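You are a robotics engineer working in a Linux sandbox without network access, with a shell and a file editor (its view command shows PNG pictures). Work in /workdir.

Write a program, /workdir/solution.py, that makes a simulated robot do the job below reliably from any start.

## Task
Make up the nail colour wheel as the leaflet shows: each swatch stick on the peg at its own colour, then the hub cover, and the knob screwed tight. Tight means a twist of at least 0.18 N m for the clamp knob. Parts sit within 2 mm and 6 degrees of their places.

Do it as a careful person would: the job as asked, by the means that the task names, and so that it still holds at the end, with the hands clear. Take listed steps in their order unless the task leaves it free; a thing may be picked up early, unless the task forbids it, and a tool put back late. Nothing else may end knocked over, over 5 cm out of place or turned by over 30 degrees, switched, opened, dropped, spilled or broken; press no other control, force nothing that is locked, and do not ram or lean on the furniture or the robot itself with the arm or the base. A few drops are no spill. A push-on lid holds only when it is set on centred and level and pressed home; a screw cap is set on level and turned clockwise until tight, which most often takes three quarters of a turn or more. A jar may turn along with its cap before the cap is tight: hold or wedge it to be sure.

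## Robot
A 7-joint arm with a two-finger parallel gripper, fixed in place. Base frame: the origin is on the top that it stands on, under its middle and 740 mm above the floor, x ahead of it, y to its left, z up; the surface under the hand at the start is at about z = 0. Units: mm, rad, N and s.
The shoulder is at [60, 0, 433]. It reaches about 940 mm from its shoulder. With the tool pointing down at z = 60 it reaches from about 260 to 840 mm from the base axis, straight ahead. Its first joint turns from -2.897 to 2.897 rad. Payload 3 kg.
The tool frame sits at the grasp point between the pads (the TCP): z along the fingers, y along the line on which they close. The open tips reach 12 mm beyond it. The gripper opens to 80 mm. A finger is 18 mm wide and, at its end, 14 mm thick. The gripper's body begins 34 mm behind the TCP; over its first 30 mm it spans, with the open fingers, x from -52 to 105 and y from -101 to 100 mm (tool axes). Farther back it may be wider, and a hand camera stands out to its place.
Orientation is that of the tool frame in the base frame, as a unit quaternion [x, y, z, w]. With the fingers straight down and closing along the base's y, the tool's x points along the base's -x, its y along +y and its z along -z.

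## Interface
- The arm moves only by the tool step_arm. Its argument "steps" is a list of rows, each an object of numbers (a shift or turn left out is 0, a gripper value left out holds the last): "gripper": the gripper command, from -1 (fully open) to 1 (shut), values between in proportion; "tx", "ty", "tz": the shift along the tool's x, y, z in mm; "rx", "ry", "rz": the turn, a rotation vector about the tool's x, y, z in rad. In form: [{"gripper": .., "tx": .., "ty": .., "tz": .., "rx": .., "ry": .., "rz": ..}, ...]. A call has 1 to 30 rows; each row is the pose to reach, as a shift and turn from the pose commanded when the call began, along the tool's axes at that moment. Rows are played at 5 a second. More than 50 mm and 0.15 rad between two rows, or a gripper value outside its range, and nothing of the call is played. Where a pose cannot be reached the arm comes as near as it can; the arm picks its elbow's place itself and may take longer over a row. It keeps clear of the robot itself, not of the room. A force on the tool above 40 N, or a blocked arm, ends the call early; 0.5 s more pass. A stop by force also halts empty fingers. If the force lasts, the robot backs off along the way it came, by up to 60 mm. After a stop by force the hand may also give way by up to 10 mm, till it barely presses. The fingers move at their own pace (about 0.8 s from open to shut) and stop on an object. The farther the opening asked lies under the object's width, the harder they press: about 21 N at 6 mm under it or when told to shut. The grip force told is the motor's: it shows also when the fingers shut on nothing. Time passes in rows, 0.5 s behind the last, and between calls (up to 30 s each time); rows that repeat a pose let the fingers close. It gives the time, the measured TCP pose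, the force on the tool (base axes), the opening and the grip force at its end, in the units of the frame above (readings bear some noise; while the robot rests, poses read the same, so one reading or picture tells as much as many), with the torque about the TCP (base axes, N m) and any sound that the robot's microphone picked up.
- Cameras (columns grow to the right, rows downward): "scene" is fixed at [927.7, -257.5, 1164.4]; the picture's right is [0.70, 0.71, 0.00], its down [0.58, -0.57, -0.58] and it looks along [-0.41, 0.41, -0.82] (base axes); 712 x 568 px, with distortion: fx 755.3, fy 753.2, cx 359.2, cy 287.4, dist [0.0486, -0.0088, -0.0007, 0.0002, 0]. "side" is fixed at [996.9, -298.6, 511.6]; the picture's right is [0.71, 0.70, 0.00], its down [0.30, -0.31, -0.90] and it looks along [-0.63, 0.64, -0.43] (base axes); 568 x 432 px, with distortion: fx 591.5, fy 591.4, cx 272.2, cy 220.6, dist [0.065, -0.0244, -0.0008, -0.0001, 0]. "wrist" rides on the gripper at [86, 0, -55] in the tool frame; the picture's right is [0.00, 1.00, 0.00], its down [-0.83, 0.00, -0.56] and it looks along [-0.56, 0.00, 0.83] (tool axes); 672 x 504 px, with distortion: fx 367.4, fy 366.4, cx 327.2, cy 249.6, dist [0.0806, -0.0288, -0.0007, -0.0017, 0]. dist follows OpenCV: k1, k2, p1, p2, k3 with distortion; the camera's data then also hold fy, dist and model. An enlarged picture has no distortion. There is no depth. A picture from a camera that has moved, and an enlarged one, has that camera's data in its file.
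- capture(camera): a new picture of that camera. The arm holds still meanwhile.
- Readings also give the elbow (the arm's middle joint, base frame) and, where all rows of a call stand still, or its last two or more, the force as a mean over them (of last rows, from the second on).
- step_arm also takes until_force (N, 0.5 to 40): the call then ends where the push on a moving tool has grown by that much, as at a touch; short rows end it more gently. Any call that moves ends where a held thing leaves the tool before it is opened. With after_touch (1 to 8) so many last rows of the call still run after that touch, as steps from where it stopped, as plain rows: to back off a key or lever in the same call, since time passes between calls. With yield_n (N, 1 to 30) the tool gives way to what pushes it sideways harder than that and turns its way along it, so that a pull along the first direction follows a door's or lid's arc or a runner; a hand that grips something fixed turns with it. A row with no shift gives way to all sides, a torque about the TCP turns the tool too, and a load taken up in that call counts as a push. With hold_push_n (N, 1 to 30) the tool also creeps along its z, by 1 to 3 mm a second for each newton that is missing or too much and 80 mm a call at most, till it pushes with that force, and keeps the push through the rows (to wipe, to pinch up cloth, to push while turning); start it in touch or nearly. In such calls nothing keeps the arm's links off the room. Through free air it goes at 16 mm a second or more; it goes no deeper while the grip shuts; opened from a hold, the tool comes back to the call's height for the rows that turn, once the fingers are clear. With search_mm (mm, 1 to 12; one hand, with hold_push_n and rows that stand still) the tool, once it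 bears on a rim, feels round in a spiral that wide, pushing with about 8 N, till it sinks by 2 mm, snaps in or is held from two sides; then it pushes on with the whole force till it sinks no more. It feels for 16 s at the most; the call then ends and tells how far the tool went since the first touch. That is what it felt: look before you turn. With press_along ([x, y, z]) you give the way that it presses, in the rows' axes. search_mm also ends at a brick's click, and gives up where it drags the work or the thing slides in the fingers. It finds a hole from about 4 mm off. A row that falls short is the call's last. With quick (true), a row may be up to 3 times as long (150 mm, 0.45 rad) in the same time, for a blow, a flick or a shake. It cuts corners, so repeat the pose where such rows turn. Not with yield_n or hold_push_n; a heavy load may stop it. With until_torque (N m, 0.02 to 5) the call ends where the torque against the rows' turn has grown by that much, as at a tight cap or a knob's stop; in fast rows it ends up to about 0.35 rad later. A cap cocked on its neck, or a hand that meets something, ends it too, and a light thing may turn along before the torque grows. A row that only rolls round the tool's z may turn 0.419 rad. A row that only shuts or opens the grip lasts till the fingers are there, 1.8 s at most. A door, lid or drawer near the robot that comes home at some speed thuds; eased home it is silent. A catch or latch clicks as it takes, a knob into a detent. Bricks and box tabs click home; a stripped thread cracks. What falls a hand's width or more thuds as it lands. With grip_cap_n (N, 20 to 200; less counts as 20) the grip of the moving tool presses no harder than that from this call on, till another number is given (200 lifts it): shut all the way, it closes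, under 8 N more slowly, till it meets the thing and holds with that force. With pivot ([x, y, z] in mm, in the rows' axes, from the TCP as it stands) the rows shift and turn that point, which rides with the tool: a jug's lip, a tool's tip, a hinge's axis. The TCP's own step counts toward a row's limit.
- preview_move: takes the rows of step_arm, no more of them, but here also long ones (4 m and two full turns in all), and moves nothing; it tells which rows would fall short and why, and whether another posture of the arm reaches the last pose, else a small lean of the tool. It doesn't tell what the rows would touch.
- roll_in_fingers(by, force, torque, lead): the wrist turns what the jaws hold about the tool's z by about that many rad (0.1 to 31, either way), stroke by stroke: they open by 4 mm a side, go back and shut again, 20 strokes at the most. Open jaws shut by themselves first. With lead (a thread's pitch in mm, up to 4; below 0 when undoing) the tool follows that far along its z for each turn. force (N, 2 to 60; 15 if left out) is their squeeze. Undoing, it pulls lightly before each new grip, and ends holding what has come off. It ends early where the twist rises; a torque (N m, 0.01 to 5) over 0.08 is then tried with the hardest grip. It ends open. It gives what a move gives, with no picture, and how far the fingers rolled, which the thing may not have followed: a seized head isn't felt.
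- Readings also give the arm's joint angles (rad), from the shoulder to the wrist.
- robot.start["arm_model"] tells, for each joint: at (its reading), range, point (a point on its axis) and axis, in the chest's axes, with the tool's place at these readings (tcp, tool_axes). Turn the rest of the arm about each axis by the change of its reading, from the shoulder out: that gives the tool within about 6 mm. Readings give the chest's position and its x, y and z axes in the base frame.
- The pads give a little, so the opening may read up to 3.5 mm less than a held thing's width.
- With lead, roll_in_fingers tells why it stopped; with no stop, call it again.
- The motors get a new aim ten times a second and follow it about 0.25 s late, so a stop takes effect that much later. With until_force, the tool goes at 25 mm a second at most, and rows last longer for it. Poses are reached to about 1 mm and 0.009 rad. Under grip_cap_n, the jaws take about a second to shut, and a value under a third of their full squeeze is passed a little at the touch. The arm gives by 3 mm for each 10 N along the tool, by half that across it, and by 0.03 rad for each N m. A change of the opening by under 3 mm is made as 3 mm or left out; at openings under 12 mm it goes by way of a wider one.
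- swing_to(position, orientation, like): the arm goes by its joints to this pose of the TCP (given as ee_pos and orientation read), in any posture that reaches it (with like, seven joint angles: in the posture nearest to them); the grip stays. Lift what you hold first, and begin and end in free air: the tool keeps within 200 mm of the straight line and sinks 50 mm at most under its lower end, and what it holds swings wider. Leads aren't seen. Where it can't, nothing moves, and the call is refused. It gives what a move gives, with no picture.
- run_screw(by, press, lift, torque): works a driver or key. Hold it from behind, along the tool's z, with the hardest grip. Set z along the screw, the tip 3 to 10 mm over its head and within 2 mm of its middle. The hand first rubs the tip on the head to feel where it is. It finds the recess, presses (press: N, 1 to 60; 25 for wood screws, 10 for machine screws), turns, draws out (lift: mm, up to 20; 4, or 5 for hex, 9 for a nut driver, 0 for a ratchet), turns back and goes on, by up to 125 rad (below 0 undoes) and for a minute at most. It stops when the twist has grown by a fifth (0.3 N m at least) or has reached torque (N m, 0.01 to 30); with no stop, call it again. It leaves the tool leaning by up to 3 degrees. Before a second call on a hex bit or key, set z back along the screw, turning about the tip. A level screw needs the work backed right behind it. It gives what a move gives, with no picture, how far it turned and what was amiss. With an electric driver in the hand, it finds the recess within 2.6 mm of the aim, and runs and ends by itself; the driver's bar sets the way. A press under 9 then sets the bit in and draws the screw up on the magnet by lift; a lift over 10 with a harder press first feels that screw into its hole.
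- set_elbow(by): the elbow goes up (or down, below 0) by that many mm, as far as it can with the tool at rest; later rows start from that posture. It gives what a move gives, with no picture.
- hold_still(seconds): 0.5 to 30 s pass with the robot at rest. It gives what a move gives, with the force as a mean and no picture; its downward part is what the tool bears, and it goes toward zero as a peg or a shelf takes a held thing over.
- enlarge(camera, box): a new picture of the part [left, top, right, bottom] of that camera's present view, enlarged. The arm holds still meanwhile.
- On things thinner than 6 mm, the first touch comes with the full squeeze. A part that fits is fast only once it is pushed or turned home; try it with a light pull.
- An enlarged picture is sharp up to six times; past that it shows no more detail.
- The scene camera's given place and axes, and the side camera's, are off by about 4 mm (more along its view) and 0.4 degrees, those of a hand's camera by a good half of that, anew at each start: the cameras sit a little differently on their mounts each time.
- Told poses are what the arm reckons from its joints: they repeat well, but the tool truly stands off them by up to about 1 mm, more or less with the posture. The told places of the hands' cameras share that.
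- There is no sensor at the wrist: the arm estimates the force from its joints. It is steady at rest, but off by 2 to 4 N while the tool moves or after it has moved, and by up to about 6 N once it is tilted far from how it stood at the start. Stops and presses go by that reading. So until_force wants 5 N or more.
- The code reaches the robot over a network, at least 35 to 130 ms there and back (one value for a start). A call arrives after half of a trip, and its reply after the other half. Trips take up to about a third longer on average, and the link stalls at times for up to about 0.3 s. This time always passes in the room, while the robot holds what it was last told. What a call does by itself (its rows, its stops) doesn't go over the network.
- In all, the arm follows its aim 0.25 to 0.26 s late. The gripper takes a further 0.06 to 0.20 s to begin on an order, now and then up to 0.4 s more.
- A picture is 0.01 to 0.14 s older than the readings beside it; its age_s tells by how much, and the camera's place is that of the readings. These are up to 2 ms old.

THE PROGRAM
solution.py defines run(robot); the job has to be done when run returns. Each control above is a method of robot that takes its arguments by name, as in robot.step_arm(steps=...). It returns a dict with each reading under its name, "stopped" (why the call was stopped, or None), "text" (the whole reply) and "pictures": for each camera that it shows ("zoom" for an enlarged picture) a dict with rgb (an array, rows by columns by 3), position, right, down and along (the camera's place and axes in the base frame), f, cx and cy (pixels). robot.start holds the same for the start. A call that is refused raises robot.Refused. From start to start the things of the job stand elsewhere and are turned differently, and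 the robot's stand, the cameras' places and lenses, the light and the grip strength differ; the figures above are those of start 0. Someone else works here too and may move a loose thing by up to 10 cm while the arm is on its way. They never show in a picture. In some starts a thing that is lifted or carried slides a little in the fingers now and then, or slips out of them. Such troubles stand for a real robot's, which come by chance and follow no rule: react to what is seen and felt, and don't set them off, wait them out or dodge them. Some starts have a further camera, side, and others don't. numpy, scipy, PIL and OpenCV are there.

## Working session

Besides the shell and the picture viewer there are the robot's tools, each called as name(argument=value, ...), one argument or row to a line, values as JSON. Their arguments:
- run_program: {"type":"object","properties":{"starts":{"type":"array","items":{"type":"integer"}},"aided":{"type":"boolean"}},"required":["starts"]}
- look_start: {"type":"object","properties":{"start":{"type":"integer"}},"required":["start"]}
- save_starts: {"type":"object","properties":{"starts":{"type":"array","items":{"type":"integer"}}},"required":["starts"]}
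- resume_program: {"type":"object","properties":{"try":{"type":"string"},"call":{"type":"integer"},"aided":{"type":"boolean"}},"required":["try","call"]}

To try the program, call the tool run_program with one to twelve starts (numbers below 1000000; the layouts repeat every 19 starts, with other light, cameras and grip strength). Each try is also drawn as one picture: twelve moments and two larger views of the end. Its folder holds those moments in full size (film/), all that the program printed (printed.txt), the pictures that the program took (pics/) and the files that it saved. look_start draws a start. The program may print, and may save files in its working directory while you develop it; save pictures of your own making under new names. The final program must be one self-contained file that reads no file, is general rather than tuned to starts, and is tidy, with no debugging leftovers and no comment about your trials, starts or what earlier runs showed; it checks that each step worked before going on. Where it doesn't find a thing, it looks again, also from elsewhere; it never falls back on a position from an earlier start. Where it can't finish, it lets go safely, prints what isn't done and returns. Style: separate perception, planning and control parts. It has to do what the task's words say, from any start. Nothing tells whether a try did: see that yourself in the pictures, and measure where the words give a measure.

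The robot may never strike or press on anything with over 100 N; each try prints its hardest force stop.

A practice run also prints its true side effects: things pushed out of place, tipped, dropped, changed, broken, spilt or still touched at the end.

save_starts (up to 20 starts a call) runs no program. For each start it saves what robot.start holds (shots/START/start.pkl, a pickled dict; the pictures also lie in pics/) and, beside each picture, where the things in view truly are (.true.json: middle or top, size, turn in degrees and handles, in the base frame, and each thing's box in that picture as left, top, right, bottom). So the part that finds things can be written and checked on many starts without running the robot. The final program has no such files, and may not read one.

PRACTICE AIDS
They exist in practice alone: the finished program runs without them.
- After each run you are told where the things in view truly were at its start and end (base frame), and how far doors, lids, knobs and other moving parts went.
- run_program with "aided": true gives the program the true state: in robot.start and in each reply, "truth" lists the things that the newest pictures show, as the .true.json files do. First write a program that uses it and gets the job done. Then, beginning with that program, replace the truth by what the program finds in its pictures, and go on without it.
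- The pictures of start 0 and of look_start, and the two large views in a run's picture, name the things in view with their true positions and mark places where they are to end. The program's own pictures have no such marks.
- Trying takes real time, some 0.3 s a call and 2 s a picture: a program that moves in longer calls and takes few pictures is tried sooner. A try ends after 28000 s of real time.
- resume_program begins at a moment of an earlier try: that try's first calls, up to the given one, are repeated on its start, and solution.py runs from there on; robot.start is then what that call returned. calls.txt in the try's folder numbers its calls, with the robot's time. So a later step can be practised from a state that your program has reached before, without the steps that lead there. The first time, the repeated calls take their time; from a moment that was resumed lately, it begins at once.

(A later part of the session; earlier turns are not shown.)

```bash
cd /workdir && cat src/p4_job.py; cat dev/x_all.py dev/br.sh dev/lg.sh dev/mk.sh
```

```text
class Job:
    """The steps of the job, and what is known of the things on the table."""

    ATTEMPTS = 7
    ROUNDS = 3
    STROKES = 22

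    def __init__(self, robot):
        self.robot = robot
        self.arm = Arm(robot)
        self.wheel = None
        self.open_space = None
        self.surveys = 0
        self.parts = {}
        self.homes = {}
        self.held = None
        self.seated = []
        self.tight = False

    # ---- the job as a whole

    def attempt(self, label, step, attempts):
        """Tries a step until it works, telling it how often it has failed. Tells whether it worked."""
        for failures in range(attempts):
            try:
                step(failures)
                return True
            except (Trouble, self.robot.Refused) as trouble:
                print(f"{label}: {trouble}")
        return False

    def make_up(self):
        """Does the steps in their order, as far as each of them works."""
        if not self.attempt("wheel", lambda _: self.prepare(), self.ROUNDS):
            return
        for _ in range(self.ROUNDS):
            for name in self.missing(COLOURS):
                self.assemble(name)
            self.attempt("sticks", lambda _: self.inspect(), self.ROUNDS)
            if not self.missing(COLOURS):
                break
        if not self.missing(COLOURS) and self.assemble("cover") and self.assemble("knob"):
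            self.tight = self.attempt("tightening", lambda _: self.tighten(), self.ROUNDS)

    def missing(self, names):
        return [name for name in names if name not in self.seated]

    def assemble(self, name):
        """Takes a part and puts it on the wheel. If that keeps failing, the part is let go."""
        def step(failures):
            if self.still_holds(name) and (failures % 2 == 0 or abs(lean_of(self.held)) > MOST_LEAN):
                self.lay_down(name)
            if not self.still_holds(name):
                self.take(name)
            self.put_on(name)

        if not self.attempt(name, step, self.ATTEMPTS) and self.still_holds(name):
            self.attempt(name, lambda failures: self.let_go(name) if failures else self.lay_down(name), 2)
        return name in self.seated

    def withdraw(self):
        """Takes the open hand clear of everything."""
        self.arm.grip(self.arm.opening + 8.0 if self.arm.opening < FULL_OPENING - 8.0 else FULL_OPENING)
        self.arm.move(aloft(self.arm.aim, 1.5 * CARRY_HEIGHT))

    # ---- getting about

    def route(self, goal):
        """The way to a pose, in one or two legs: up, across and down. The hand turns and climbs only
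        in the open space over the wheel."""
        first, last = aloft(self.arm.aim), aloft(goal)
        low = min(first[2, 3], last[2, 3]) < SURVEY_HEIGHT - 20
        if low and (abs(wrap(hand_yaw(last) - hand_yaw(first))) > 0.4 or abs(first[2, 3] - last[2, 3]) > 80):
            before, after = (hand_pose((*self.open_space, pose[2, 3]), hand_yaw(pose)) for pose in (first, last))
            return [[first, before], [after, last, goal]]
        return [[first, last, goal]]

    def travel(self, goal, **options):
        for number, leg in enumerate(self.route(goal)):
            if number:
                self.arm.raise_elbow()
            self.arm.go(*leg, **options)

    # ---- looking

    def prepare(self):
        self.locate_wheel()
        self.calibrate()
        self.survey()

    def locate_wheel(self):
        """Spots the wheel with any camera, and makes sure of it from a safe height."""
        pictures = self.robot.start["pictures"]
        self.arm.go(at_height(self.arm.pose, max(SURVEY_HEIGHT, self.arm.pose[2, 3])))
        for lookout in lookouts(self.arm.pose[:3, 3]):
            spots = [spot for picture in pictures.values() for spot in spot_wheel(View(picture))]
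            for _, place in sorted(spots, key=lambda spot: -spot[0])[:2]:
                self.arm.move(within_reach(looking_at(place[:3, 3], hand_yaw(self.arm.aim), 450.0, -0.3)))
                for likeness, wheel in spot_wheel(self.arm.look(), place[:2, 3], 150.0, 2.0):
                    if likeness > 0.68:
                        self.wheel, self.open_space = wheel, turning_place(wheel)
                        return
            self.arm.move(lookout)
            pictures = {camera: self.robot.capture(camera=camera)["pictures"][camera] for camera in pictures}
        raise Trouble("it was not found")

    def calibrate(self):
        """Looks at the wheel from four sides, to learn its pose and how the hand's camera sits."""
        sights = []
        for yaw in np.tile(sweep(self.wheel[:3, 3], 4), 3):
            self.travel(within_reach(looking_at(self.wheel[:3, 3] + 10 * unit(yaw) + [0, 0, 15], yaw, 190.0),
                                     NEAREST_WRIST))
            view = self.arm.look()
            fit = fit_empty_wheel(view, self.wheel)
            if fit.rating > 0.65:
                self.wheel = fit.pose
                sights = sights[-3:] + [(view.told, fit.pose)]
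                mount, wheel, misfit = calibrate(sights)
                if len(sights) == 4 and misfit < 0.8:
                    self.arm.mount, self.wheel = mount, wheel
                    return
        raise Trouble("it was not seen well enough to measure it")

    def survey(self):
        """Looks all round for the parts that are not yet on the wheel, each time from other places."""
        names = self.missing(SHAPES)
        centre, sightings = np.r_[self.open_space, 0.0], []
        turn, outward = ((0.0, 30.0), (0.4, 130.0), (-0.4, -70.0))[self.surveys % 3]
        self.surveys += 1
        for yaw in sweep(centre, 6)[::-1] + turn:
            self.travel(within_reach(hand_pose(centre + [0, 0, SURVEY_HEIGHT] + outward * unit(yaw), yaw, 0.08)))
            view = self.arm.look()
            sightings += sight_parts(view, {SHAPES[name] for name in names}, view.eye + 220 * unit(yaw), 270.0)
        self.parts.update(name_parts([(doubt, name, pose) for doubt, name, pose in sightings
                                      if name in names and not in_a_seat(pose, self.wheel, self.seated)], self.parts))

    def see_wheel(self, view):
        """Measures the wheel anew. If it is not in this view, it is sought from farther off."""
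        wheel = track_wheel(view, self.wheel, self.seated)
        if wheel is not None:
            self.wheel = wheel
            return
        for yaw, distance in zip(hand_yaw(self.arm.aim) + np.array([0.0, 2.1, 4.2]), (260.0, 300.0, 230.0)):
            self.travel(within_reach(looking_at(self.wheel[:3, 3], yaw, distance)))
            wheel = find_wheel(self.arm.look(), self.wheel, self.seated)
            if wheel is not None:
                self.wheel = wheel
                break
        raise Trouble("the wheel was not seen where it had been")

    def see_loose(self, name):
        """Measures the part below the hand. One that has been handled or moved may lie askew, which
        takes a second view."""
        views = [self.arm.look()]
        part = None if name in self.homes else identify(views[0], name, self.parts)
        if part is not None:
            return part
        aside = [self.arm.aim @ frame((0, side, -20.0)) for side in (45.0, -45.0, 0.0)]
        self.arm.go(next((pose for pose in aside if has_room(pose) and self.arm.reaches(pose)), self.arm.aim))
        views = [view.without([post_solid(self.wheel)]) for view in (*views, self.arm.look())]
        fit = identify_askew(views, name, apply(self.parts[name], SHAPES[name].middle), 70.0)
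        if fit is None:
            del self.parts[name]
            raise Trouble("it was not where it had been")
        return fit.pose

    def see_held(self, name):
        """Measures the part in the fingers and the wheel in one picture."""
        view = self.arm.look()
        fit = fit_held(view.without([post_solid(self.wheel)]), SHAPES[name], self.arm.pose, self.held)
        if fit.quality < 0.6:
            raise Trouble("it was not made out in the fingers")
        self.held = inverse(self.arm.pose) @ fit.pose
        self.see_wheel(view.without(solids(name, fit.pose)))

    def inspect(self):
        """Looks at the wheel from two sides, and strikes off the sticks that are not in their seats."""
        views = []
        for yaw in sweep(self.wheel[:3, 3], 2):
            self.travel(within_reach(looking_at(self.wheel[:3, 3] + [0, 0, 20], yaw, 200.0), NEAREST_WRIST),
                        opening=FULL_OPENING)
            views.append(self.arm.look().without([post_solid(self.wheel)]))
            self.see_wheel(views[-1])
        self.seated = [name for name in self.seated if fit_seated(views, name, self.wheel).quality > 0.65]

    # ---- taking

    def choose_grasp(self, name):
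        for grasp in islice(grasps(name, self.parts[name]), 120):
            if self.arm.reaches(*sum(self.route(backed(grasp, APPROACH)), []), backed(grasp, -2.0)):
                return grasp
        del self.parts[name]
        raise Trouble("it is out of reach")

    def take(self, name):
        if name not in self.parts:
            self.survey()
            if name not in self.parts:
                raise Trouble("it was not found")
        yaw = hand_yaw(next(grasps(name, self.parts[name]), self.arm.aim))
        self.travel(hand_pose((*self.open_space, CARRY_HEIGHT), yaw))
        self.arm.raise_elbow()
        self.travel(backed(self.choose_grasp(name), APPROACH), opening=grip_width(name) + 14.0)
        part = self.parts[name] = self.see_loose(name)
        self.homes.setdefault(name, part)
        grasp = self.choose_grasp(name)
        opening = opening_for(name, part, grasp)
        if not close(backed(grasp, APPROACH), self.arm.aim, 80.0, 0.4):
            self.travel(backed(grasp, APPROACH))
        self.arm.go(backed(grasp, 50.0), backed(grasp, 18.0), opening=opening)
        self.arm.move(grasp, stride=4.0, until_force=8.0)
        if not close(grasp, self.arm.pose, 5.5, 0.05):
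            self.arm.move(backed(grasp, APPROACH), stride=20.0)
            raise Trouble("the fingers met something beside it")
        self.arm.grip(0.0)
        if not self.arm.holds(grip_width(name)):
            self.arm.grip(opening)
            self.arm.move(backed(grasp, APPROACH), stride=20.0)
            raise Trouble("the fingers did not close on it")
        self.held = held_pose(name, part, self.arm.pose)
        clear, away = lifting(self.arm.aim)
        self.arm.go(clear, stride=10.0)
        self.arm.go(away)

    def still_holds(self, name):
        """Whether the part is in the fingers. If it has slipped out, it is to be sought below them."""
        if self.held is not None and self.arm.opening < grip_width(name) - 5.0:
            lost = self.arm.pose @ self.held
            self.parts[name], self.held = level((*lost[:2, 3], RAIL_TOP + BAR_THICKNESS), heading(lost)), None
        return self.held is not None

    # ---- setting down

    def release(self, name):
        self.arm.grip(grip_width(name) + 4.5)
        self.parts[name], self.held = self.arm.pose @ self.held, None
        self.arm.go(backed(self.arm.aim, 16.0), stride=8.0)
        self.arm.go(aloft(self.arm.aim))

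    def let_go(self, name):
        """Sets the held part down on whatever is below it."""
        self.arm.move(at_height(self.arm.aim, TIP), stride=5.0, until_force=6.0)
        self.release(name)

    def lay_down(self, name):
        """Puts the held part back on a board, from where it can be taken afresh."""
        place = resting_place(name, self.homes, self.seated)
        goal = setting_down(name, place, self.held, hand_yaw(next(grasps(name, place), self.arm.aim)))
        clear, away = lifting(goal)
        self.travel(away)
        self.arm.go(clear)
        self.arm.move(raised(goal, -1.0), stride=3.0, until_force=6.0)
        self.release(name)

    def lower(self, name):
        """Lowers the held part into its seat, feeling round for the peg or post if it catches."""
        def shortfall():
            return self.arm.pose[2, 3] - goal[2, 3]

        goal = placing(name, self.wheel, self.held)
        self.arm.go(raised(goal, {"cover": 38.0, "knob": 12.0}.get(name, 10.0)))
        self.arm.move(raised(goal, 0.3), stride=4.0 if name == "cover" else 2.0, until_force=6.0)
        if shortfall() > 1.5:
            self.arm.feel(6.0, 3.0)
        if shortfall() > (5.0 if name == "knob" else 1.5):
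            self.arm.go(raised(self.arm.aim, 12.0), stride=6.0)
            raise Trouble("it did not go down into its seat")

    def put_on(self, name):
        """Measures the held part against the wheel from two heights, seats it and checks it."""
        for above in (70.0, 45.0 if name == "cover" else 22.0):
            if abs(lean_of(self.held)) > MOST_LEAN:
                raise Trouble("it is held at too steep a slant")
            self.travel(within_reach(raised(placing(name, self.wheel, self.held), above), NEAREST_WRIST))
            self.see_held(name)
        self.lower(name)
        self.release(name)
        view = self.arm.look()
        self.see_wheel(view.without(solids(name, self.parts[name])))
        if not sits_right(view, name, self.wheel):
            raise Trouble("it does not sit right")
        self.seated.append(name)

    # ---- tightening

    def see_knob(self):
        """Measures the wheel, and tells how far the knob still stands above its seat."""
        view = self.arm.look()
        self.see_wheel(view.without(solids("knob", self.parts["knob"])))
        gap = knob_gap(view, self.wheel)
        if gap is None:
            raise Trouble("the knob was not made out on its post")
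        self.parts["knob"] = raised(seat(self.wheel, "knob"), gap)
        return gap

    def stroke(self, running):
        """Turns the knob and lets go; tells the twist that it bore. A running knob gets a long stroke.
        Else the stroke is short and bears down, so that the wheel cannot turn along; it is limited by
        the pads' slip, since a stop by torque backs the hand off and would loosen the knob."""
        self.arm.grip(0.0)
        gripped = self.arm.holds(grip_width("knob"))
        if gripped and running:
            self.arm.roll(LONG_STROKE, 0.3, THREAD_PITCH, until_torque=0.3)
        elif gripped:
            self.arm.bear_down(8.0)
            self.arm.roll(SHORT_STROKE, 0.3, hold_push_n=8.0)
        loaded = self.arm.torque
        self.arm.grip(grip_width("knob") + 14.0)
        if not gripped:
            raise Trouble("the fingers did not close on the knob")
        return loaded - self.arm.torque

    def tighten(self):
        """Screws the knob down until it has borne more than the twist asked for over three strokes."""
        self.travel(aloft(winding_grasp(self.wheel, 0.0)), opening=grip_width("knob") + 14.0)
        gap, running, twists = self.see_knob(), True, []
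        for _ in range(self.STROKES):
            self.arm.go(winding_grasp(self.wheel, gap))
            running = running and gap > 0.0
            twist_borne = self.stroke(running)
            self.arm.roll(self.arm.twist + WRIST_MIDDLE - LONG_STROKE / 2, 0.4)
            before, gap = gap, self.see_knob()
            twists = [*twists[-2:], twist_borne] if not running and gap < 1.0 else []
            if len(twists) == 3 and np.mean(twists) > 1.2 * TIGHT_TORQUE:
                print(f"the knob bore a twist of {np.mean(twists):.2f} N m")
                return
            running = before - gap > 0.4 or (gap > 1.0 and not running)
        raise Trouble("the knob did not get tight")


def run(robot):
    job = Job(robot)
    job.make_up()
    job.attempt("withdrawing", lambda _: job.withdraw(), 2)
    undone = [f"putting on the {name}{' stick' * (name in COLOURS)}" for name in job.missing(SHAPES)]
    undone += [] if job.tight else ["tightening the knob"]
    print("not done: " + ", ".join(undone) if undone else "the wheel is made up")
def print(*a):
    _say('>>', _R.n, *a); _b.print(_R.n, *a)
def _margin(view, pose, name):
    m = colour_mismatch(view, pose)
    if name not in m: return 'none'
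    o = min((k for k in m if k != name), key=m.get)
    return f"{name} {m[name]:.2f} {o} {m[o] - m[name]:+.2f}"
_wrapf('sits_right', lambda r, v, name, w: f"{r} " + (_margin(v, seat(w, name), name) if name in COLOURS else name))
_id = identify
def identify(v, name, last):
    r = _id(v, name, last)
    if r is not None and name in COLOURS: _say('  pickcol', _margin(v, r, name))
    return r
_st = _Job.stroke
def _stroke(s, running):
    r = _st(s, running); _say('  stroke', running, round(r, 2), s.arm.reading['ee_pos'][2]); return r
Job.stroke = _stroke
_run = run
def run(robot):
    try: _run(robot)
    finally: _dump()
#!/bin/bash
for d in /workdir/runs/$1*; do echo "== $d pv=$(grep -c '  pv ' $d/log.txt) feel=$(grep -c 'it sank and' $d/log.txt) strokes: $(grep -E 'stroke False' $d/log.txt | awk '{printf "%s ",$3}') gap: $(grep knob_gap $d/log.txt | tail -4 | awk '{printf "%s ",$3}') grip $(python3 -c "
import pickle;o=pickle.load(open('$d/out.pkl','rb'));print(max(l['reading']['grasp_force'] for l in o['log']))")"; grep -v -E "  pv |track_wheel \[|fit_held|identify [a-z]+ \[|fit_seated|fit_empty_wheel|the force on the tool changed by as|the torque grew|it sank and bears|gap |spot_wheel|held -?[0-9]|INSPECT|  grasp |found 14|pickcol|sits_right True|  stroke |bore a twist|is made up" $d/log.txt | cut -c1-${2:-220}; done
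#!/bin/bash
grep -v "  pv " /workdir/runs/$1*/log.txt | sed 's/the force on the tool changed by as much as was asked.*|/force/; s/it sank and bears again, or is held from two sides;/sank/; s/the commanded pose is now the measured one//' | cut -c1-${2:-200}
#!/bin/bash
cd /workdir; cat src/p[0-9]*.py | python3 -c "import sys; print(sys.stdin.read().rstrip())" > dev/sol.py; cp dev/sol.py solution.py
if [ -n "$1" ]; then cat dev/dbg.py "$@" >> solution.py; fi
python3 -m py_compile solution.py
```

run_program(
  starts=[0,1,2,11,6,9],
  aided=true,
)

```text
start 0: the program ran to its end; ended at 801 s after 498 calls; force stops 0; side effects: none; picture: runs/026_start0/film.png
truly, at the start (base frame, mm): colour wheel base middle [462.0, 318.0, 30.0], turned 85.0 degrees; swatch stick middle [200.0, 221.0, 34.0], turned -173.0 degrees; swatch stick middle [638.0, 305.0, 34.0], turned 3.0 degrees; swatch stick middle [185.0, 334.0, 34.0], turned -173.0 degrees; swatch stick middle [204.0, 184.0, 34.0], turned -173.0 degrees; swatch stick middle [634.0, 381.0, 34.0], turned 3.0 degrees; swatch stick middle [642.0, 229.0, 34.0], turned 3.0 degrees; swatch stick middle [190.0, 297.0, 34.0], turned -173.0 degrees; swatch stick middle [644.0, 191.0, 34.0], turned 3.0 degrees; swatch stick middle [180.0, 372.0, 34.0], turned -173.0 degrees; swatch stick middle [636.0, 343.0, 34.0], turned 3.0 degrees; swatch stick middle [195.0, 259.0, 34.0], turned -173.0 degrees; swatch stick middle [640.0, 267.0, 34.0], turned 3.0 degrees; hub cover middle [78.0, 263.0, 31.0], turned -173.0 degrees; clamp knob middle [755.0, 272.0, 31.0], turned -177.0 degrees; colour wheel parts board middle [140.0, 271.0, 16.0], turned 7.0 degrees
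truly, at the end (base frame, mm): colour wheel base middle [365.0, 356.0, 30.0], turned 73.0 degrees; swatch stick middle [298.0, 377.0, 24.0], turned 163.0 degrees; swatch stick middle [317.0, 407.0, 24.0], turned 133.0 degrees; swatch stick middle [349.0, 424.0, 24.0], turned 103.0 degrees; swatch stick middle [385.0, 423.0, 24.0], turned 73.0 degrees; swatch stick middle [416.0, 404.0, 24.0], turned 43.0 degrees; swatch stick middle [433.0, 372.0, 24.0], turned 13.0 degrees; swatch stick middle [431.0, 336.0, 24.0], turned -17.0 degrees; swatch stick middle [413.0, 305.0, 24.0], turned -47.0 degrees; swatch stick middle [381.0, 288.0, 24.0], turned -77.0 degrees; swatch stick middle [344.0, 289.0, 24.0], turned -108.0 degrees; swatch stick middle [314.0, 308.0, 24.0], turned -137.0 degrees; swatch stick middle [297.0, 340.0, 24.0], turned -167.0 degrees; hub cover middle [364.0, 356.0, 35.0], turned 137.0 degrees; clamp knob middle [365.0, 356.0, 56.0], turned 148.0 degrees; colour wheel leaflet middle [371.0, 566.0, 133.0], turned 3.0 degrees
496 the knob bore a twist of 0.27 N m
498 the wheel is made up

start 1: the program ran to its end; ended at 1083 s after 667 calls; force stops 0; side effects: none; picture: runs/026_start1/film.png
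truly, at the start (base frame, mm): colour wheel base middle [326.0, -100.0, 30.0], turned -67.0 degrees; swatch stick middle [418.0, 106.0, 34.0], turned 67.0 degrees; swatch stick middle [180.0, -254.0, 34.0], turned -141.0 degrees; swatch stick middle [523.0, 62.0, 34.0], turned 67.0 degrees; swatch stick middle [383.0, 121.0, 34.0], turned 67.0 degrees; swatch stick middle [228.0, -313.0, 34.0], turned -141.0 degrees; swatch stick middle [132.0, -195.0, 34.0], turned -141.0 degrees; swatch stick middle [488.0, 77.0, 34.0], turned 67.0 degrees; swatch stick middle [108.0, -166.0, 34.0], turned -141.0 degrees; swatch stick middle [558.0, 48.0, 34.0], turned 67.0 degrees; swatch stick middle [204.0, -283.0, 34.0], turned -141.0 degrees; swatch stick middle [453.0, 92.0, 34.0], turned 67.0 degrees; swatch stick middle [156.0, -225.0, 34.0], turned -141.0 degrees; hub cover middle [515.0, 191.0, 31.0], turned 67.0 degrees; clamp knob middle [67.0, -297.0, 31.0], turned 39.0 degrees; colour wheel parts board middle [491.0, 133.0, 16.0], turned -113.0 degrees
truly, at the end (base frame, mm): colour wheel base middle [338.0, -101.0, 30.0], turned -95.0 degrees; swatch stick middle [408.0, -107.0, 24.0], turned -5.0 degrees; swatch stick middle [396.0, -141.0, 24.0], turned -35.0 degrees; swatch stick middle [368.0, -164.0, 24.0], turned -65.0 degrees; swatch stick middle [332.0, -170.0, 24.0], turned -95.0 degrees; swatch stick middle [299.0, -158.0, 24.0], turned -125.0 degrees; swatch stick middle [275.0, -131.0, 24.0], turned -155.0 degrees; swatch stick middle [269.0, -95.0, 24.0], turned 175.0 degrees; swatch stick middle [281.0, -61.0, 24.0], turned 145.0 degrees; swatch stick middle [308.0, -38.0, 24.0], turned 115.0 degrees; swatch stick middle [344.0, -31.0, 24.0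], turned 85.0 degrees; swatch stick middle [378.0, -44.0, 24.0], turned 55.0 degrees; swatch stick middle [401.0, -72.0, 24.0], turned 25.0 degrees; hub cover middle [338.0, -101.0, 35.0], turned -3.0 degrees; clamp knob middle [338.0, -101.0, 56.0], turned 25.0 degrees; colour wheel leaflet middle [456.0, -328.0, 133.0], turned -128.0 degrees
223 pink: the fingers met something beside it
235 pink: the fingers met something beside it
247 pink: the fingers met something beside it
259 pink: the fingers met something beside it
271 pink: the fingers met something beside it
283 pink: the fingers met something beside it
295 pink: the fingers met something beside it
423 pink: the fingers met something beside it
435 pink: the fingers met something beside it
447 pink: the fingers met something beside it
459 pink: the fingers met something beside it
473 pink: it is held at too steep a slant
643 tightening: the wheel was not seen where it had been
654 tightening: the wheel was not seen where it had been
665 tightening: the wheel was not seen where it had been
667 not done: tightening the knob

start 2: the program ran to its end; ended at 791 s after 494 calls; force stops 0; side effects: none; picture: runs/026_start2/film.png
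truly, at the start (base frame, mm): colour wheel base middle [440.0, 300.0, 30.0], turned 87.0 degrees; swatch stick middle [193.0, 221.0, 34.0], turned -172.0 degrees; swatch stick middle [633.0, 308.0, 34.0], turned 0.0 degrees; swatch stick middle [178.0, 334.0, 34.0], turned -172.0 degrees; swatch stick middle [198.0, 183.0, 34.0], turned -172.0 degrees; swatch stick middle [633.0, 384.0, 34.0], turned 0.0 degrees; swatch stick middle [633.0, 232.0, 34.0], turned 0.0 degrees; swatch stick middle [183.0, 296.0, 34.0], turned -172.0 degrees; swatch stick middle [633.0, 194.0, 34.0], turned 0.0 degrees; swatch stick middle [173.0, 371.0, 34.0], turned -172.0 degrees; swatch stick middle [633.0, 346.0, 34.0], turned 0.0 degrees; swatch stick middle [188.0, 258.0, 34.0], turned -172.0 degrees; swatch stick middle [633.0, 270.0, 34.0], turned 0.0 degrees; hub cover middle [72.0, 262.0, 31.0], turned -172.0 degrees; clamp knob middle [748.0, 269.0, 31.0], turned 180.0 degrees; colour wheel parts board middle [133.0, 270.0, 16.0], turned 8.0 degrees
truly, at the end (base frame, mm): colour wheel base middle [441.0, 295.0, 30.0], turned 86.0 degrees; swatch stick middle [371.0, 300.0, 24.0], turned 176.0 degrees; swatch stick middle [383.0, 334.0, 24.0], turned 146.0 degrees; swatch stick middle [410.0, 358.0, 24.0], turned 116.0 degrees; swatch stick middle [445.0, 365.0, 24.0], turned 86.0 degrees; swatch stick middle [480.0, 353.0, 24.0], turned 55.0 degrees; swatch stick middle [504.0, 326.0, 24.0], turned 26.0 degrees; swatch stick middle [511.0, 290.0, 24.0], turned -4.0 degrees; swatch stick middle [499.0, 256.0, 24.0], turned -34.0 degrees; swatch stick middle [471.0, 232.0, 24.0], turned -64.0 degrees; swatch stick middle [435.0, 225.0, 24.0], turned -94.0 degrees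; swatch stick middle [402.0, 237.0, 24.0], turned -124.0 degrees; swatch stick middle [378.0, 264.0, 24.0], turned -154.0 degrees; hub cover middle [440.0, 295.0, 35.0], turned -69.0 degrees; clamp knob middle [441.0, 295.0, 56.0], turned 151.0 degrees; colour wheel parts board middle [686.0, 289.0, 16.0], turned 0.0 degrees
492 the knob bore a twist of 0.23 N m
494 the wheel is made up

start 11: the program ran to its end; ended at 728 s after 492 calls; force stops 0; side effects: none; picture: runs/026_start11/film.png
truly, at the start (base frame, mm): colour wheel base middle [440.0, 276.0, 30.0], turned 169.0 degrees; swatch stick middle [223.0, 209.0, 34.0], turned -170.0 degrees; swatch stick middle [643.0, 280.0, 34.0], turned 2.0 degrees; swatch stick middle [202.0, 321.0, 34.0], turned -170.0 degrees; swatch stick middle [230.0, 171.0, 34.0], turned -170.0 degrees; swatch stick middle [641.0, 356.0, 34.0], turned 2.0 degrees; swatch stick middle [645.0, 204.0, 34.0], turned 2.0 degrees; swatch stick middle [209.0, 284.0, 34.0], turned -170.0 degrees; swatch stick middle [646.0, 166.0, 34.0], turned 2.0 degrees; swatch stick middle [195.0, 358.0, 34.0], turned -170.0 degrees; swatch stick middle [642.0, 318.0, 34.0], turned 2.0 degrees; swatch stick middle [216.0, 246.0, 34.0], turned -170.0 degrees; swatch stick middle [644.0, 242.0, 34.0], turned 2.0 degrees; hub cover middle [99.0, 244.0, 31.0], turned -170.0 degrees; clamp knob middle [759.0, 245.0, 31.0], turned -178.0 degrees; colour wheel leaflet middle [445.0, 541.0, 133.0], turned 9.0 degrees
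truly, at the end (base frame, mm): colour wheel base middle [431.0, 278.0, 30.0], turned 108.0 degrees; swatch stick middle [365.0, 257.0, 24.0], turned -162.0 degrees; swatch stick middle [363.0, 293.0, 24.0], turned 168.0 degrees; swatch stick middle [379.0, 325.0, 24.0], turned 138.0 degrees; swatch stick middle [409.0, 345.0, 24.0], turned 108.0 degrees; swatch stick middle [445.0, 347.0, 24.0], turned 79.0 degrees; swatch stick middle [478.0, 330.0, 24.0], turned 48.0 degrees; swatch stick middle [497.0, 300.0, 24.0], turned 18.0 degrees; swatch stick middle [499.0, 264.0, 24.0], turned -12.0 degrees; swatch stick middle [484.0, 232.0, 24.0], turned -42.0 degrees; swatch stick middle [453.0, 213.0, 24.0], turned -72.0 degrees; swatch stick middle [417.0, 211.0, 24.0], turned -102.0 degrees; swatch stick middle [384.0, 227.0, 24.0], turned -132.0 degrees; hub cover middle [431.0, 279.0, 35.0], turned 84.0 degrees; clamp knob middle [431.0, 278.0, 56.0], turned 79.0 degrees; colour wheel leaflet middle [445.0, 541.0, 133.0], turned 9.0 degrees
468 tightening: the wheel was not seen where it had been
479 tightening: the wheel was not seen where it had been
490 tightening: the wheel was not seen where it had been
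492 not done: tightening the knob

start 6: the program ran to its end; ended at 1777 s after 1053 calls; force stops 0; side effects: none; picture: runs/026_start6/film.png
truly, at the start (base frame, mm): colour wheel base middle [415.0, 280.0, 30.0], turned 11.0 degrees; swatch stick middle [190.0, 207.0, 34.0], turned 170.0 degrees; swatch stick middle [661.0, 312.0, 34.0], turned -12.0 degrees; swatch stick middle [210.0, 319.0, 34.0], turned 170.0 degrees; swatch stick middle [184.0, 170.0, 34.0], turned 170.0 degrees; swatch stick middle [677.0, 387.0, 34.0], turned -12.0 degrees; swatch stick middle [644.0, 238.0, 34.0], turned -12.0 degrees; swatch stick middle [203.0, 282.0, 34.0], turned 170.0 degrees; swatch stick middle [636.0, 201.0, 34.0], turned -12.0 degrees; swatch stick middle [216.0, 357.0, 34.0], turned 170.0 degrees; swatch stick middle [669.0, 349.0, 34.0], turned -12.0 degrees; swatch stick middle [197.0, 244.0, 34.0], turned 170.0 degrees; swatch stick middle [653.0, 275.0, 34.0], turned -12.0 degrees; hub cover middle [87.0, 283.0, 31.0], turned 170.0 degrees; clamp knob middle [765.0, 250.0, 31.0], turned 168.0 degrees
truly, at the end (base frame, mm): colour wheel base middle [414.0, 280.0, 30.0], turned 10.0 degrees; swatch stick middle [401.0, 349.0, 24.0], turned 100.0 degrees; swatch stick middle [437.0, 346.0, 24.0], turned 70.0 degrees; swatch stick middle [466.0, 325.0, 24.0], turned 41.0 degrees; swatch stick middle [482.0, 293.0, 24.0], turned 11.0 degrees; swatch stick middle [480.0, 257.0, 24.0], turned -20.0 degrees; swatch stick middle [459.0, 227.0, 24.0], turned -50.0 degrees; swatch stick middle [427.0, 211.0, 24.0], turned -79.0 degrees; swatch stick middle [638.0, 202.0, 34.0], turned -13.0 degrees; swatch stick middle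 [218.0, 357.0, 34.0], turned 170.0 degrees; swatch stick middle [345.0, 268.0, 24.0], turned -169.0 degrees; swatch stick middle [348.0, 303.0, 24.0], turned 160.0 degrees; swatch stick middle [369.0, 333.0, 24.0], turned 130.0 degrees; hub cover middle [87.0, 283.0, 31.0], turned 170.0 degrees; clamp knob middle [765.0, 250.0, 31.0], turned 168.0 degrees; colour wheel parts board middle [709.0, 282.0, 16.0], turned -12.0 degrees
111 green: it is out of reach
130 green: it is out of reach
164 green: it is held at too steep a slant
291 pink: the arm did not get there: out of reach
294 pink: the arm did not get there: out of reach
321 pink: the arm did not get there: out of reach
324 pink: the arm did not get there: out of reach
351 pink: the arm did not get there: out of reach
354 pink: the arm did not get there: out of reach
381 pink: the arm did not get there: out of reach
407 brown: the arm did not get there: out of reach
408 brown: the arm did not get there: out of reach
433 brown: the arm did not get there: out of reach
434 brown: the arm did not get there: out of reach
459 brown: the arm did not get there: out of reach
460 brown: the arm did not get there: out of reach
485 brown: the arm did not get there: out of reach
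599 pink: the arm did not get there: out of reach
602 pink: the arm did not get there: out of reach
629 pink: the arm did not get there: out of reach
632 pink: the arm did not get there: out of reach
660 pink: the arm did not get there: out of reach
663 pink: the arm did not get there: out of reach
690 pink: the arm did not get there: out of reach
719 brown: the arm did not get there: out of reach
720 brown: the arm did not get there: out of reach
745 brown: the arm did not get there: out of reach
746 brown: the arm did not get there: out of reach
771 brown: the arm did not get there: out of reach
772 brown: the arm did not get there: out of reach
797 brown: the arm did not get there: out of reach
836 pink: the arm did not get there: out of reach
839 pink: the arm did not get there: out of reach
866 pink: the arm did not get there: out of reach
869 pink: the arm did not get there: out of reach
896 pink: the arm did not get there: out of reach
899 pink: the arm did not get there: out of reach
926 pink: the arm did not get there: out of reach
955 brown: the arm did not get there: out of reach
956 brown: the arm did not get there: out of reach
981 brown: the arm did not get there: out of reach
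982 brown: the arm did not get there: out of reach
1007 brown: the arm did not get there: out of reach
1008 brown: the arm did not get there: out of reach
1033 brown: the arm did not get there: out of reach
1053 not done: putting on the pink stick, putting on the brown stick, putting on the cover, putting on the knob, tightening the knob

start 9: the program ran to its end; ended at 767 s after 509 calls; force stops 0; side effects: none; picture: runs/026_start9/film.png
truly, at the start (base frame, mm): colour wheel base middle [197.0, 436.0, 30.0], turned -138.0 degrees; swatch stick middle [93.0, 282.0, 34.0], turned -142.0 degrees; swatch stick middle [326.0, 598.0, 34.0], turned 54.0 degrees; swatch stick middle [23.0, 372.0, 34.0], turned -142.0 degrees; swatch stick middle [117.0, 252.0, 34.0], turned -142.0 degrees; swatch stick middle [264.0, 643.0, 34.0], turned 54.0 degrees; swatch stick middle [387.0, 553.0, 34.0], turned 54.0 degrees; swatch stick middle [47.0, 342.0, 34.0], turned -142.0 degrees; swatch stick middle [418.0, 531.0, 34.0], turned 54.0 degrees; swatch stick middle [0.0, 402.0, 34.0], turned -142.0 degrees; swatch stick middle [295.0, 620.0, 34.0], turned 54.0 degrees; swatch stick middle [70.0, 312.0, 34.0], turned -142.0 degrees; swatch stick middle [356.0, 576.0, 34.0], turned 54.0 degrees; hub cover middle [-33.0, 256.0, 31.0], turned -142.0 degrees; clamp knob middle [425.0, 668.0, 31.0], turned -126.0 degrees; colour wheel parts board middle [372.0, 630.0, 16.0], turned 54.0 degrees
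truly, at the end (base frame, mm): colour wheel base middle [186.0, 427.0, 30.0], turned -142.0 degrees; swatch stick middle [230.0, 373.0, 24.0], turned -52.0 degrees; swatch stick middle [196.0, 358.0, 24.0], turned -81.0 degrees; swatch stick middle [160.0, 363.0, 24.0], turned -112.0 degrees; swatch stick middle [131.0, 384.0, 24.0], turned -142.0 degrees; swatch stick middle [117.0, 417.0, 24.0], turned -172.0 degrees; swatch stick middle [121.0, 453.0, 24.0], turned 158.0 degrees; swatch stick middle [142.0, 482.0, 24.0], turned 128.0 degrees; swatch stick middle [176.0, 496.0, 24.0], turned 98.0 degrees; swatch stick middle [212.0, 492.0, 24.0], turned 68.0 degrees; swatch stick middle [241.0, 471.0, 24.0], turned 38.0 degrees; swatch stick middle [255.0, 437.0, 24.0], turned 8.0 degrees; swatch stick middle [251.0, 402.0, 24.0], turned -22.0 degrees; hub cover middle [186.0, 427.0, 35.0], turned -148.0 degrees; clamp knob middle [186.0, 427.0, 56.0], turned -175.0 degrees; colour wheel parts board middle [16.0, 294.0, 16.0], turned 38.0 degrees
133 green: it did not go down into its seat
507 the knob bore a twist of 0.34 N m
509 the wheel is made up
```

```bash
cd /workdir && dev/br.sh 026 | grep -v "out of reach" | head -120; echo; dev/lg.sh 026_start11 | tail -50
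```

```text
== /workdir/runs/026_start0 pv=3 feel=4 strokes: 0.29 0.29 0.23  gap: -0.53 -0.56 -0.57 -0.46  grip 21.9
   miss 481 [-0.1 -0.4  2.8] [-0.2  0.2 -0.1] [368.2 352.4  59.9] 2.89 [0.499, 0.668, 0.222, 2.337, -0.777, 0.202, -2.299]
   miss 486 [-1.5 -0.8  2.9] [ 0.1 -0.2 -0.4] [365.2 355.8  60.2] 1.69 [0.707, 0.641, 0.086, 2.377, -0.375, 0.134, -1.403]
   miss 488 [-0.1  1.4  2.6] [-0.   0.1  0.2] [365.9 354.6  57.6] 2.89 [0.463, 0.684, 0.255, 2.325, -0.838, 0.216, -2.255]
   miss 493 [-0.5 -0.1  2.7] [-0.1 -0.1 -0.2] [365.6 356.2  60.4] 1.69 [0.668, 0.644, 0.112, 2.368, -0.45, 0.15, -1.346]
== /workdir/runs/026_start1 pv=0 feel=3 strokes: 0.03 0.22 0.54 0.39  gap: -0.53 -0.56 -0.76 -0.75  grip 30.6
>> 223 pink: the fingers met something beside it
  231 identify_askew pink [ 138.6 -142.1   35.4] [  -0.4   -0.9 -140.5] q=0.99 end:1.00 hol:1.00 nai:1.00 roo:1.00 sid:0.96
>> 235 pink: the fingers met something beside it
  243 identify_askew pink [ 138.4 -141.8   34.3] [  -1.3    0.  -140.4] q=0.99 end:1.00 hol:1.00 nai:1.00 roo:1.00 sid:0.96
>> 247 pink: the fingers met something beside it
  255 identify_askew pink [ 138.4 -141.7   34.6] [  -0.6   -1.8 -140.4] q=0.99 end:1.00 hol:1.00 nai:1.00 roo:1.00 sid:0.96
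>> 259 pink: the fingers met something beside it
  267 identify_askew pink [ 138.5 -141.7   34.4] [  -0.8   -1.6 -140.4] q=0.99 end:1.00 hol:1.00 nai:1.00 roo:1.00 sid:0.96
>> 271 pink: the fingers met something beside it
  279 identify_askew pink [ 138.5 -141.9   34.6] [  -1.4    0.4 -140.4] q=0.99 end:1.00 hol:1.00 nai:1.00 roo:1.00 sid:0.97
>> 283 pink: the fingers met something beside it
  291 identify_askew pink [ 138.4 -141.7   34.8] [  -0.2   -2.5 -140.4] q=0.99 end:1.00 hol:1.00 nai:1.00 roo:1.00 sid:0.96
>> 295 pink: the fingers met something beside it
  419 identify_askew pink [ 138.4 -141.6   34.6] [  -1.2   -1.2 -140.4] q=0.99 end:1.00 hol:1.00 nai:1.00 roo:1.00 sid:0.96
>> 423 pink: the fingers met something beside it
  431 identify_askew pink [ 138.  -142.    34.3] [  -0.7   -2.4 -140.3] q=0.99 end:1.00 hol:1.00 nai:1.00 roo:1.00 sid:0.97
>> 435 pink: the fingers met something beside it
  443 identify_askew pink [ 138.1 -142.1   34.8] [  -1.8    1.9 -140.3] q=0.99 end:1.00 hol:1.00 nai:1.00 roo:1.00 sid:0.97
>> 447 pink: the fingers met something beside it
  455 identify_askew pink [ 138.1 -142.    34.3] [  -0.7   -1.7 -140.4] q=0.99 end:1.00 hol:1.00 nai:1.00 roo:1.00 sid:0.96
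>> 459 pink: the fingers met something beside it
  467 identify_askew pink [ 138.3 -142.3   35.4] [  -1.9    3.6 -140.3] q=0.96 end:0.80 hol:1.00 nai:1.00 roo:1.00 sid:0.96
>> 473 pink: it is held at too steep a slant
  490 identify_askew pink [544.9  10.   34.9] [-2.1 -1.7 67.4] q=0.94 end:1.00 hol:1.00 nai:1.00 roo:1.00 sid:0.79
   miss 632 [-0.2 -0.   3.3] [-0.3 -0.3  0.2] [ 333.  -106.8   59.7] 1.69 [-0.159, 0.59, -0.351, 2.824, -0.703, -0.304, -1.084]
   miss 638 [ 0.3 -0.6  3.2] [ 0.1 -0.1 -0.4] [ 334.9 -107.    60.1] 1.68 [-0.14, 0.597, -0.367, 2.824, -0.703, -0.323, -1.089]
  641 track_wheel None
  643 track_wheel None
  643 find_wheel [ 2.6  1.1 -0.2] [  0.    0.  -10.2]
>> 643 tightening: the wheel was not seen where it had been
   miss 650 [-0.1 -0.3  3. ] [0.  0.  1.1] [ 336.5 -104.1   59.3] 1.7 [-0.983, 0.6, 0.284, 2.616, -1.913, 0.164, -0.15]
  652 track_wheel None
  654 track_wheel None
  654 find_wheel [ 2.1  1.5 -0.3] [ 0.   0.  -8.7]
>> 654 tightening: the wheel was not seen where it had been
   miss 662 [0.1 0.1 3.2] [-0.2 -0.3  0.7] [ 337.7 -102.5   58.8] 2.88 [-0.649, 0.586, 0.021, 2.564, -2.012, 0.012, -1.14]
  663 track_wheel None
  665 find_wheel [ 1.   1.2 -0.1] [ 0.   0.  -4.4]
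>> 665 tightening: the wheel was not seen where it had been
>> 667 not done: tightening the knob
== /workdir/runs/026_start11 pv=0 feel=1 strokes: 0.45 0.33 0.32 0.6 0.42  gap: -0.5 -0.52 -0.67 -0.58  grip 42.6
   miss 449 [-2.2 -0.8  1.3] [ 0.2  0.  -1. ] [431.3 278.7  62.1] 1.68 [0.517, 0.628, 0.066, 2.396, -0.328, 0.12, -1.445]
   miss 451 [-0.7  1.4  2.7] [-0.1 -0.3  0.7] [431.2 277.2  59.4] 2.88 [0.271, 0.668, 0.232, 2.346, -0.799, 0.201, -2.274]
   miss 458 [0.6 1.1 3.9] [-0.2 -0.1  0.3] [433.7 276.3  58.8] 2.89 [0.232, 0.679, 0.262, 2.334, -0.852, 0.222, -2.244]
   miss 465 [ 0.  -0.1  4. ] [-0. -0.  1.] [432.1 277.6  58.7] 2.89 [0.204, 0.684, 0.286, 2.33, -0.897, 0.23, -2.197]
  466 track_wheel None
  468 track_wheel None
  468 find_wheel [-0.5 -1.7 -0.1] [  0.    0.  -12.9]
>> 468 tightening: the wheel was not seen where it had been
   miss 476 [-0.5 -0.2  4.8] [-0.1 -0.2  0.9] [430.7 278.3  57.8] 2.88 [0.182, 0.693, 0.305, 2.327, -0.923, 0.241, -2.182]
  477 track_wheel None
  479 track_wheel None
  479 track_wheel None
  479 track_wheel None
  479 find_wheel [ 0.4 -0.6 -0.4] [  0.    0.  -15.7]
>> 479 tightening: the wheel was not seen where it had been
   miss 487 [-0.2  0.7  4.6] [-0.2 -0.1  0.8] [431.  277.9  57.9] 2.89 [0.18, 0.693, 0.307, 2.323, -0.951, 0.246, -2.161]
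  488 track_wheel None
  490 track_wheel None
  490 track_wheel None
  490 track_wheel None
  490 track_wheel None
  490 track_wheel None
  490 track_wheel None
  490 track_wheel None
  490 find_wheel [ 0.4 -0.  -0. ] [  0.    0.  -30.9]
>> 490 tightening: the wheel was not seen where it had been
>> 492 not done: tightening the knob
== /workdir/runs/026_start2 pv=0 feel=6 strokes: 0.11 0.17 0.22 0.3  gap: -0.42 -0.5 -0.49 -0.54  grip 25.6
   miss 470 [-0.2  0.4  3.1] [-0.   0.2 -0. ] [440.3 295.1  60.6] 2.89 [-0.068, 0.801, 0.564, 2.243, -1.169, 0.429, -2.066]
   miss 477 [ 0.4 -0.5  3.2] [ 0.  -0.2 -0.3] [440.6 295.8  59.7] 2.89 [-0.065, 0.805, 0.562, 2.239, -1.159, 0.433, -2.08]
   miss 482 [ 2.  -0.4  1.9] [ 0.2 -0.1 -0.7] [442.1 293.6  61.6] 1.68 [0.117, 0.724, 0.389, 2.271, -0.962, 0.309, -1.0]
   miss 484 [-0.8 -1.1  3.3] [-0.1 -0.4  0.7] [440.9 294.3  58.3] 2.88 [-0.059, 0.805, 0.555, 2.239, -1.154, 0.429, -2.063]
   miss 489 [ 0.5 -0.2  2.8] [ 0.2  0.2 -0.5] [440.9 294.4  61.4] 1.68 [0.127, 0.723, 0.384, 2.272, -0.962, 0.305, -0.991]
== /workdir/runs/026_start6 pv=0 feel=2 strokes:  gap:  grip 42.7
>> 164 green: it is held at too steep a slant
  181 identify_askew green [251.9 312.5  34.8] [  0.4   1.6 169.9] q=0.93 end:1.00 hol:1.00 nai:0.98 roo:1.00 sid:0.79
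   miss 291 [62.4 -2.3 -2.1] [-0.7 -0.9 27.6] [413.2 283.7 102. ] 3.78 [-2.056, -0.522, 2.848, 2.452, 0.59, 0.241, -3.637]
   miss 294 [62.6 -2.5 -3.6] [-0.6 -0.3 27.2] [413.1 283.9 103.5] 3.78 [-2.063, -0.515, 2.855, 2.457, 0.595, 0.229, -3.649]
  311 identify_askew pink [599.3 210.   34.8] [ -3.6  -0.  -12.4] q=0.99 end:1.00 hol:1.00 nai:1.00 roo:1.00 sid:0.97
   miss 321 [63.1 -2.2 -1.3] [-0.5 -1.1 27.5] [413.5 284.3 101.6] 3.78 [-2.063, -0.522, 2.855, 2.45, 0.595, 0.237, -3.644]
   miss 324 [62.1 -2.5 -3.3] [-0.5 -1.1 27.6] [412.9 283.4 103.6] 3.78 [-2.058, -0.515, 2.848, 2.456, 0.593, 0.241, -3.641]
  341 identify_askew pink [598.6 211.1  37.1] [ -2.4   0.9 -12.4] q=0.98 end:1.00 hol:1.00 nai:1.00 roo:1.00 sid:0.93
   miss 351 [63.6 -2.8 -2.4] [-0.5 -0.4 27.2] [413.  284.6 101.6] 3.78 [-2.065, -0.522, 2.857, 2.452, 0.585, 0.234, -3.636]
   miss 354 [63.2 -1.8 -4.4] [-0.5 -0.4 27.4] [413.8 283.8 103.6] 3.78 [-2.059, -0.517, 2.85, 2.454, 0.581, 0.239, -3.634]
  371 identify_askew pink [600.1 210.3  35. ] [ -0.4  -0.3 -12.7] q=0.99 end:1.00 hol:1.00 nai:1.00 roo:1.00 sid:0.96
   miss 381 [62.4 -2.6 -0.9] [-0.4 -0.  29.1] [412.8 283.5 100.8] 3.78 [-2.066, -0.524, 2.861, 2.454, 0.62, 0.225, -3.637]
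   miss 407 [41.5 -3.5 -2.8] [-0.7 -0.4  0.1] [398.3 271.2 102.6] 3.18 [-2.044, -0.496, 2.852, 2.508, 0.646, 0.209, -3.639]
   miss 408 [31.8 -2.9 -3.4] [-0.7 -0.4  0.1] [391.3 264.5 103.3] 3.18 [-2.051, -0.48, 2.862, 2.538, 0.658, 0.192, -3.651]
  424 identify_askew brown [255.8 351.   35.5] [ -0.1   1.4 169.5] q=0.96 end:1.00 hol:1.00 nai:1.00 roo:1.00 sid:0.87
   miss 433 [41.3 -2.8 -2.3] [-0.6 -0.7  0.3] [398.2 270.2 102.3] 3.18 [-2.054, -0.496, 2.861, 2.51, 0.648, 0.206, -3.641]
   miss 434 [31.5 -2.9 -3.5] [-1.  -0.6  0.2] [390.7 264.  103.4] 3.18 [-2.044, -0.482, 2.859, 2.541, 0.651, 0.185, -3.639]
  450 identify_askew brown [256.1 351.6  35.9] [ -0.5  -0.1 169.9] q=0.96 end:1.00 hol:1.00 nai:1.00 roo:1.00 sid:0.87
   miss 459 [41.7 -2.2 -1.8] [-0.6 -0.4  0.4] [398.7 269.8 101.9] 3.18 [-2.056, -0.496, 2.861, 2.51, 0.641, 0.204, -3.634]
   miss 460 [31.8 -2.2 -2.2] [-0.8 -0.7  0.5] [391.1 263.4 102.4] 3.18 [-2.054, -0.483, 2.864, 2.538, 0.646, 0.192, -3.636]
  476 identify_askew brown [255.1 350.8  36.2] [ -0.6  -0.  170. ] q=0.96 end:1.00 hol:1.00 nai:1.00 roo:1.00 sid:0.88
   miss 485 [41.7 -3.5 -2.5] [-0.8 -0.6 -0. ] [398.2 271.1 102.8] 3.18 [-2.056, -0.494, 2.862, 2.512, 0.63, 0.202, -3.629]
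  589 identify_askew pink [599.  210.2  35.8] [ -2.9   0.3 -12.7] q=0.99 end:1.00 hol:1.00 nai:1.00 roo:1.00 sid:0.97
   miss 599 [62.9 -1.7 -3.4] [-0.3 -0.4 27.6] [413.4 284.1 102.6] 3.78 [-2.066, -0.518, 2.857, 2.454, 0.597, 0.236, -3.646]
   miss 602 [63.  -1.5 -4.2] [-0.4 -0.4 27.4] [413.6 284.1 103.4] 3.78 [-2.063, -0.517, 2.854, 2.454, 0.595, 0.239, -3.644]
  619 identify_askew pink [598.4 210.2  35.2] [ -3.2   0.  -12.9] q=1.00 end:1.00 hol:1.00 nai:1.00 roo:1.00 sid:1.00
   miss 629 [62.9 -1.7 -1.4] [-0.1 -0.3 29. ] [413.4 283.9 101.1] 3.78 [-2.065, -0.524, 2.859, 2.45, 0.637, 0.232, -3.653]
   miss 632 [63.3 -1.8 -3.4] [-0.6 -0.8 25.7] [413.4 284.3 103.1] 3.78 [-2.059, -0.518, 2.85, 2.454, 0.583, 0.236, -3.663]
   miss 636 [0.6 1.4 2. ] [-0.6  0.4 -0.3] [626.7 205.2  92.8] -0.56 [-1.923, -1.108, 2.231, 1.857, 1.216, 0.867, -0.136]
  650 identify_askew pink [598.7 210.4  35.4] [  0.   -0.3 -12.9] q=0.99 end:1.00 hol:1.00 nai:1.00 roo:1.00 sid:0.96
   miss 660 [62.6 -1.7 -1.1] [-0.3 -0.6 28.9] [413.  283.  101.1] 3.78 [-2.063, -0.524, 2.855, 2.45, 0.614, 0.237, -3.636]
   miss 663 [63.6 -1.6 -2.1] [-0.3 -0.1 29. ] [413.5 283.9 102.1] 3.78 [-2.068, -0.52, 2.861, 2.454, 0.623, 0.229, -3.643]
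  680 identify_askew pink [598.9 210.8  35.3] [ -3.    0.  -12.2] q=0.99 end:1.00 hol:1.00 nai:1.00 roo:1.00 sid:0.97
   miss 690 [62.5 -1.7 -2.2] [-0.6 -0.7 27.4] [413.3 283.6 101.9] 3.78 [-2.065, -0.52, 2.855, 2.454, 0.581, 0.234, -3.632]
  710 identify_askew brown [255.5 351.3  35.3] [ -0.1   0.7 169.4] q=0.95 end:1.00 hol:1.00 nai:1.00 roo:1.00 sid:0.84
   miss 719 [41.4 -2.1 -2.6] [-0.6 -0.5  0.4] [398.8 270.5 102.4] 3.18 [-2.066, -0.494, 2.869, 2.51, 0.642, 0.204, -3.637]
   miss 720 [31.  -2.3 -2.7] [-0.9 -0.8  0.5] [390.8 263.9 102.5] 3.18 [-2.054, -0.482, 2.866, 2.539, 0.644, 0.19, -3.632]
  736 identify_askew brown [255.9 350.7  36. ] [ -0.6   0.6 170. ] q=0.95 end:1.00 hol:1.00 nai:1.00 roo:1.00 sid:0.85
   miss 745 [41.4 -3.2 -2.5] [-0.8 -0.5  0.4] [397.8 271.1 102. ] 3.18 [-2.059, -0.496, 2.868, 2.512, 0.634, 0.199, -3.623]

  433 knob_gap 1.13
  stroke True -0.01 64.5
  439 track_wheel [ 0.5 -1.2  0.1] [ 0.   0.  -0.2]
  439 knob_gap 0.27
  stroke True 0.1 63.1
  445 track_wheel [-0.2 -1.1 -0.1] [ 0.   0.  -0.3]
  445 knob_gap -0.5
   miss 449 [-2.2 -0.8  1.3] [ 0.2  0.  -1. ] [431.3 278.7  62.1] 1.68 [0.517, 0.628, 0.066, 2.396, -0.328, 0.12, -1.445]
  stroke False 0.45 62.1
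   miss 451 [-0.7  1.4  2.7] [-0.1 -0.3  0.7] [431.2 277.2  59.4] 2.88 [0.271, 0.668, 0.232, 2.346, -0.799, 0.201, -2.274]
  452 track_wheel [-0.2  0.1  0. ] [ 0.   0.  -0.2]
  452 knob_gap -0.5
  stroke False 0.33 61.9
   miss 458 [0.6 1.1 3.9] [-0.2 -0.1  0.3] [433.7 276.3  58.8] 2.89 [0.232, 0.679, 0.262, 2.334, -0.852, 0.222, -2.244]
  459 track_wheel [-0.5 -0.3 -0. ] [ 0.   0.  -0.2]
  459 knob_gap -0.52
  stroke False 0.32 61.8
   miss 465 [ 0.  -0.1  4. ] [-0. -0.  1.] [432.1 277.6  58.7] 2.89 [0.204, 0.684, 0.286, 2.33, -0.897, 0.23, -2.197]
  466 track_wheel None
  468 track_wheel None
  468 track_wheel [-1.5  1.8  0.2] [ 0.   0.  -6.1]
  468 find_wheel [-0.5 -1.7 -0.1] [  0.    0.  -12.9]
>> 468 tightening: the wheel was not seen where it had been
  470 track_wheel [-0.2  0.2  0.4] [ 0.   0.  -0.1]
  470 knob_gap -0.67
  stroke False 0.6 61.1
   miss 476 [-0.5 -0.2  4.8] [-0.1 -0.2  0.9] [430.7 278.3  57.8] 2.88 [0.182, 0.693, 0.305, 2.327, -0.923, 0.241, -2.182]
  477 track_wheel None
  479 track_wheel None
  479 track_wheel None
  479 track_wheel None
  479 track_wheel [-1.   1.5  0.2] [ 0.   0.  -1.9]
  479 find_wheel [ 0.4 -0.6 -0.4] [  0.    0.  -15.7]
>> 479 tightening: the wheel was not seen where it had been
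  481 track_wheel [-0.6 -0.2  0. ] [ 0.  0. -0.]
  481 knob_gap -0.58
  stroke False 0.42 61.0
   miss 487 [-0.2  0.7  4.6] [-0.2 -0.1  0.8] [431.  277.9  57.9] 2.89 [0.18, 0.693, 0.307, 2.323, -0.951, 0.246, -2.161]
  488 track_wheel None
  490 track_wheel None
  490 track_wheel None
  490 track_wheel None
  490 track_wheel None
  490 track_wheel None
  490 track_wheel None
  490 track_wheel None
  490 track_wheel [-2.4 -0.1  0.2] [ 0.   0.  -3.4]
  490 find_wheel [ 0.4 -0.  -0. ] [  0.    0.  -30.9]
>> 490 tightening: the wheel was not seen where it had been
>> 492 not done: tightening the knob
```

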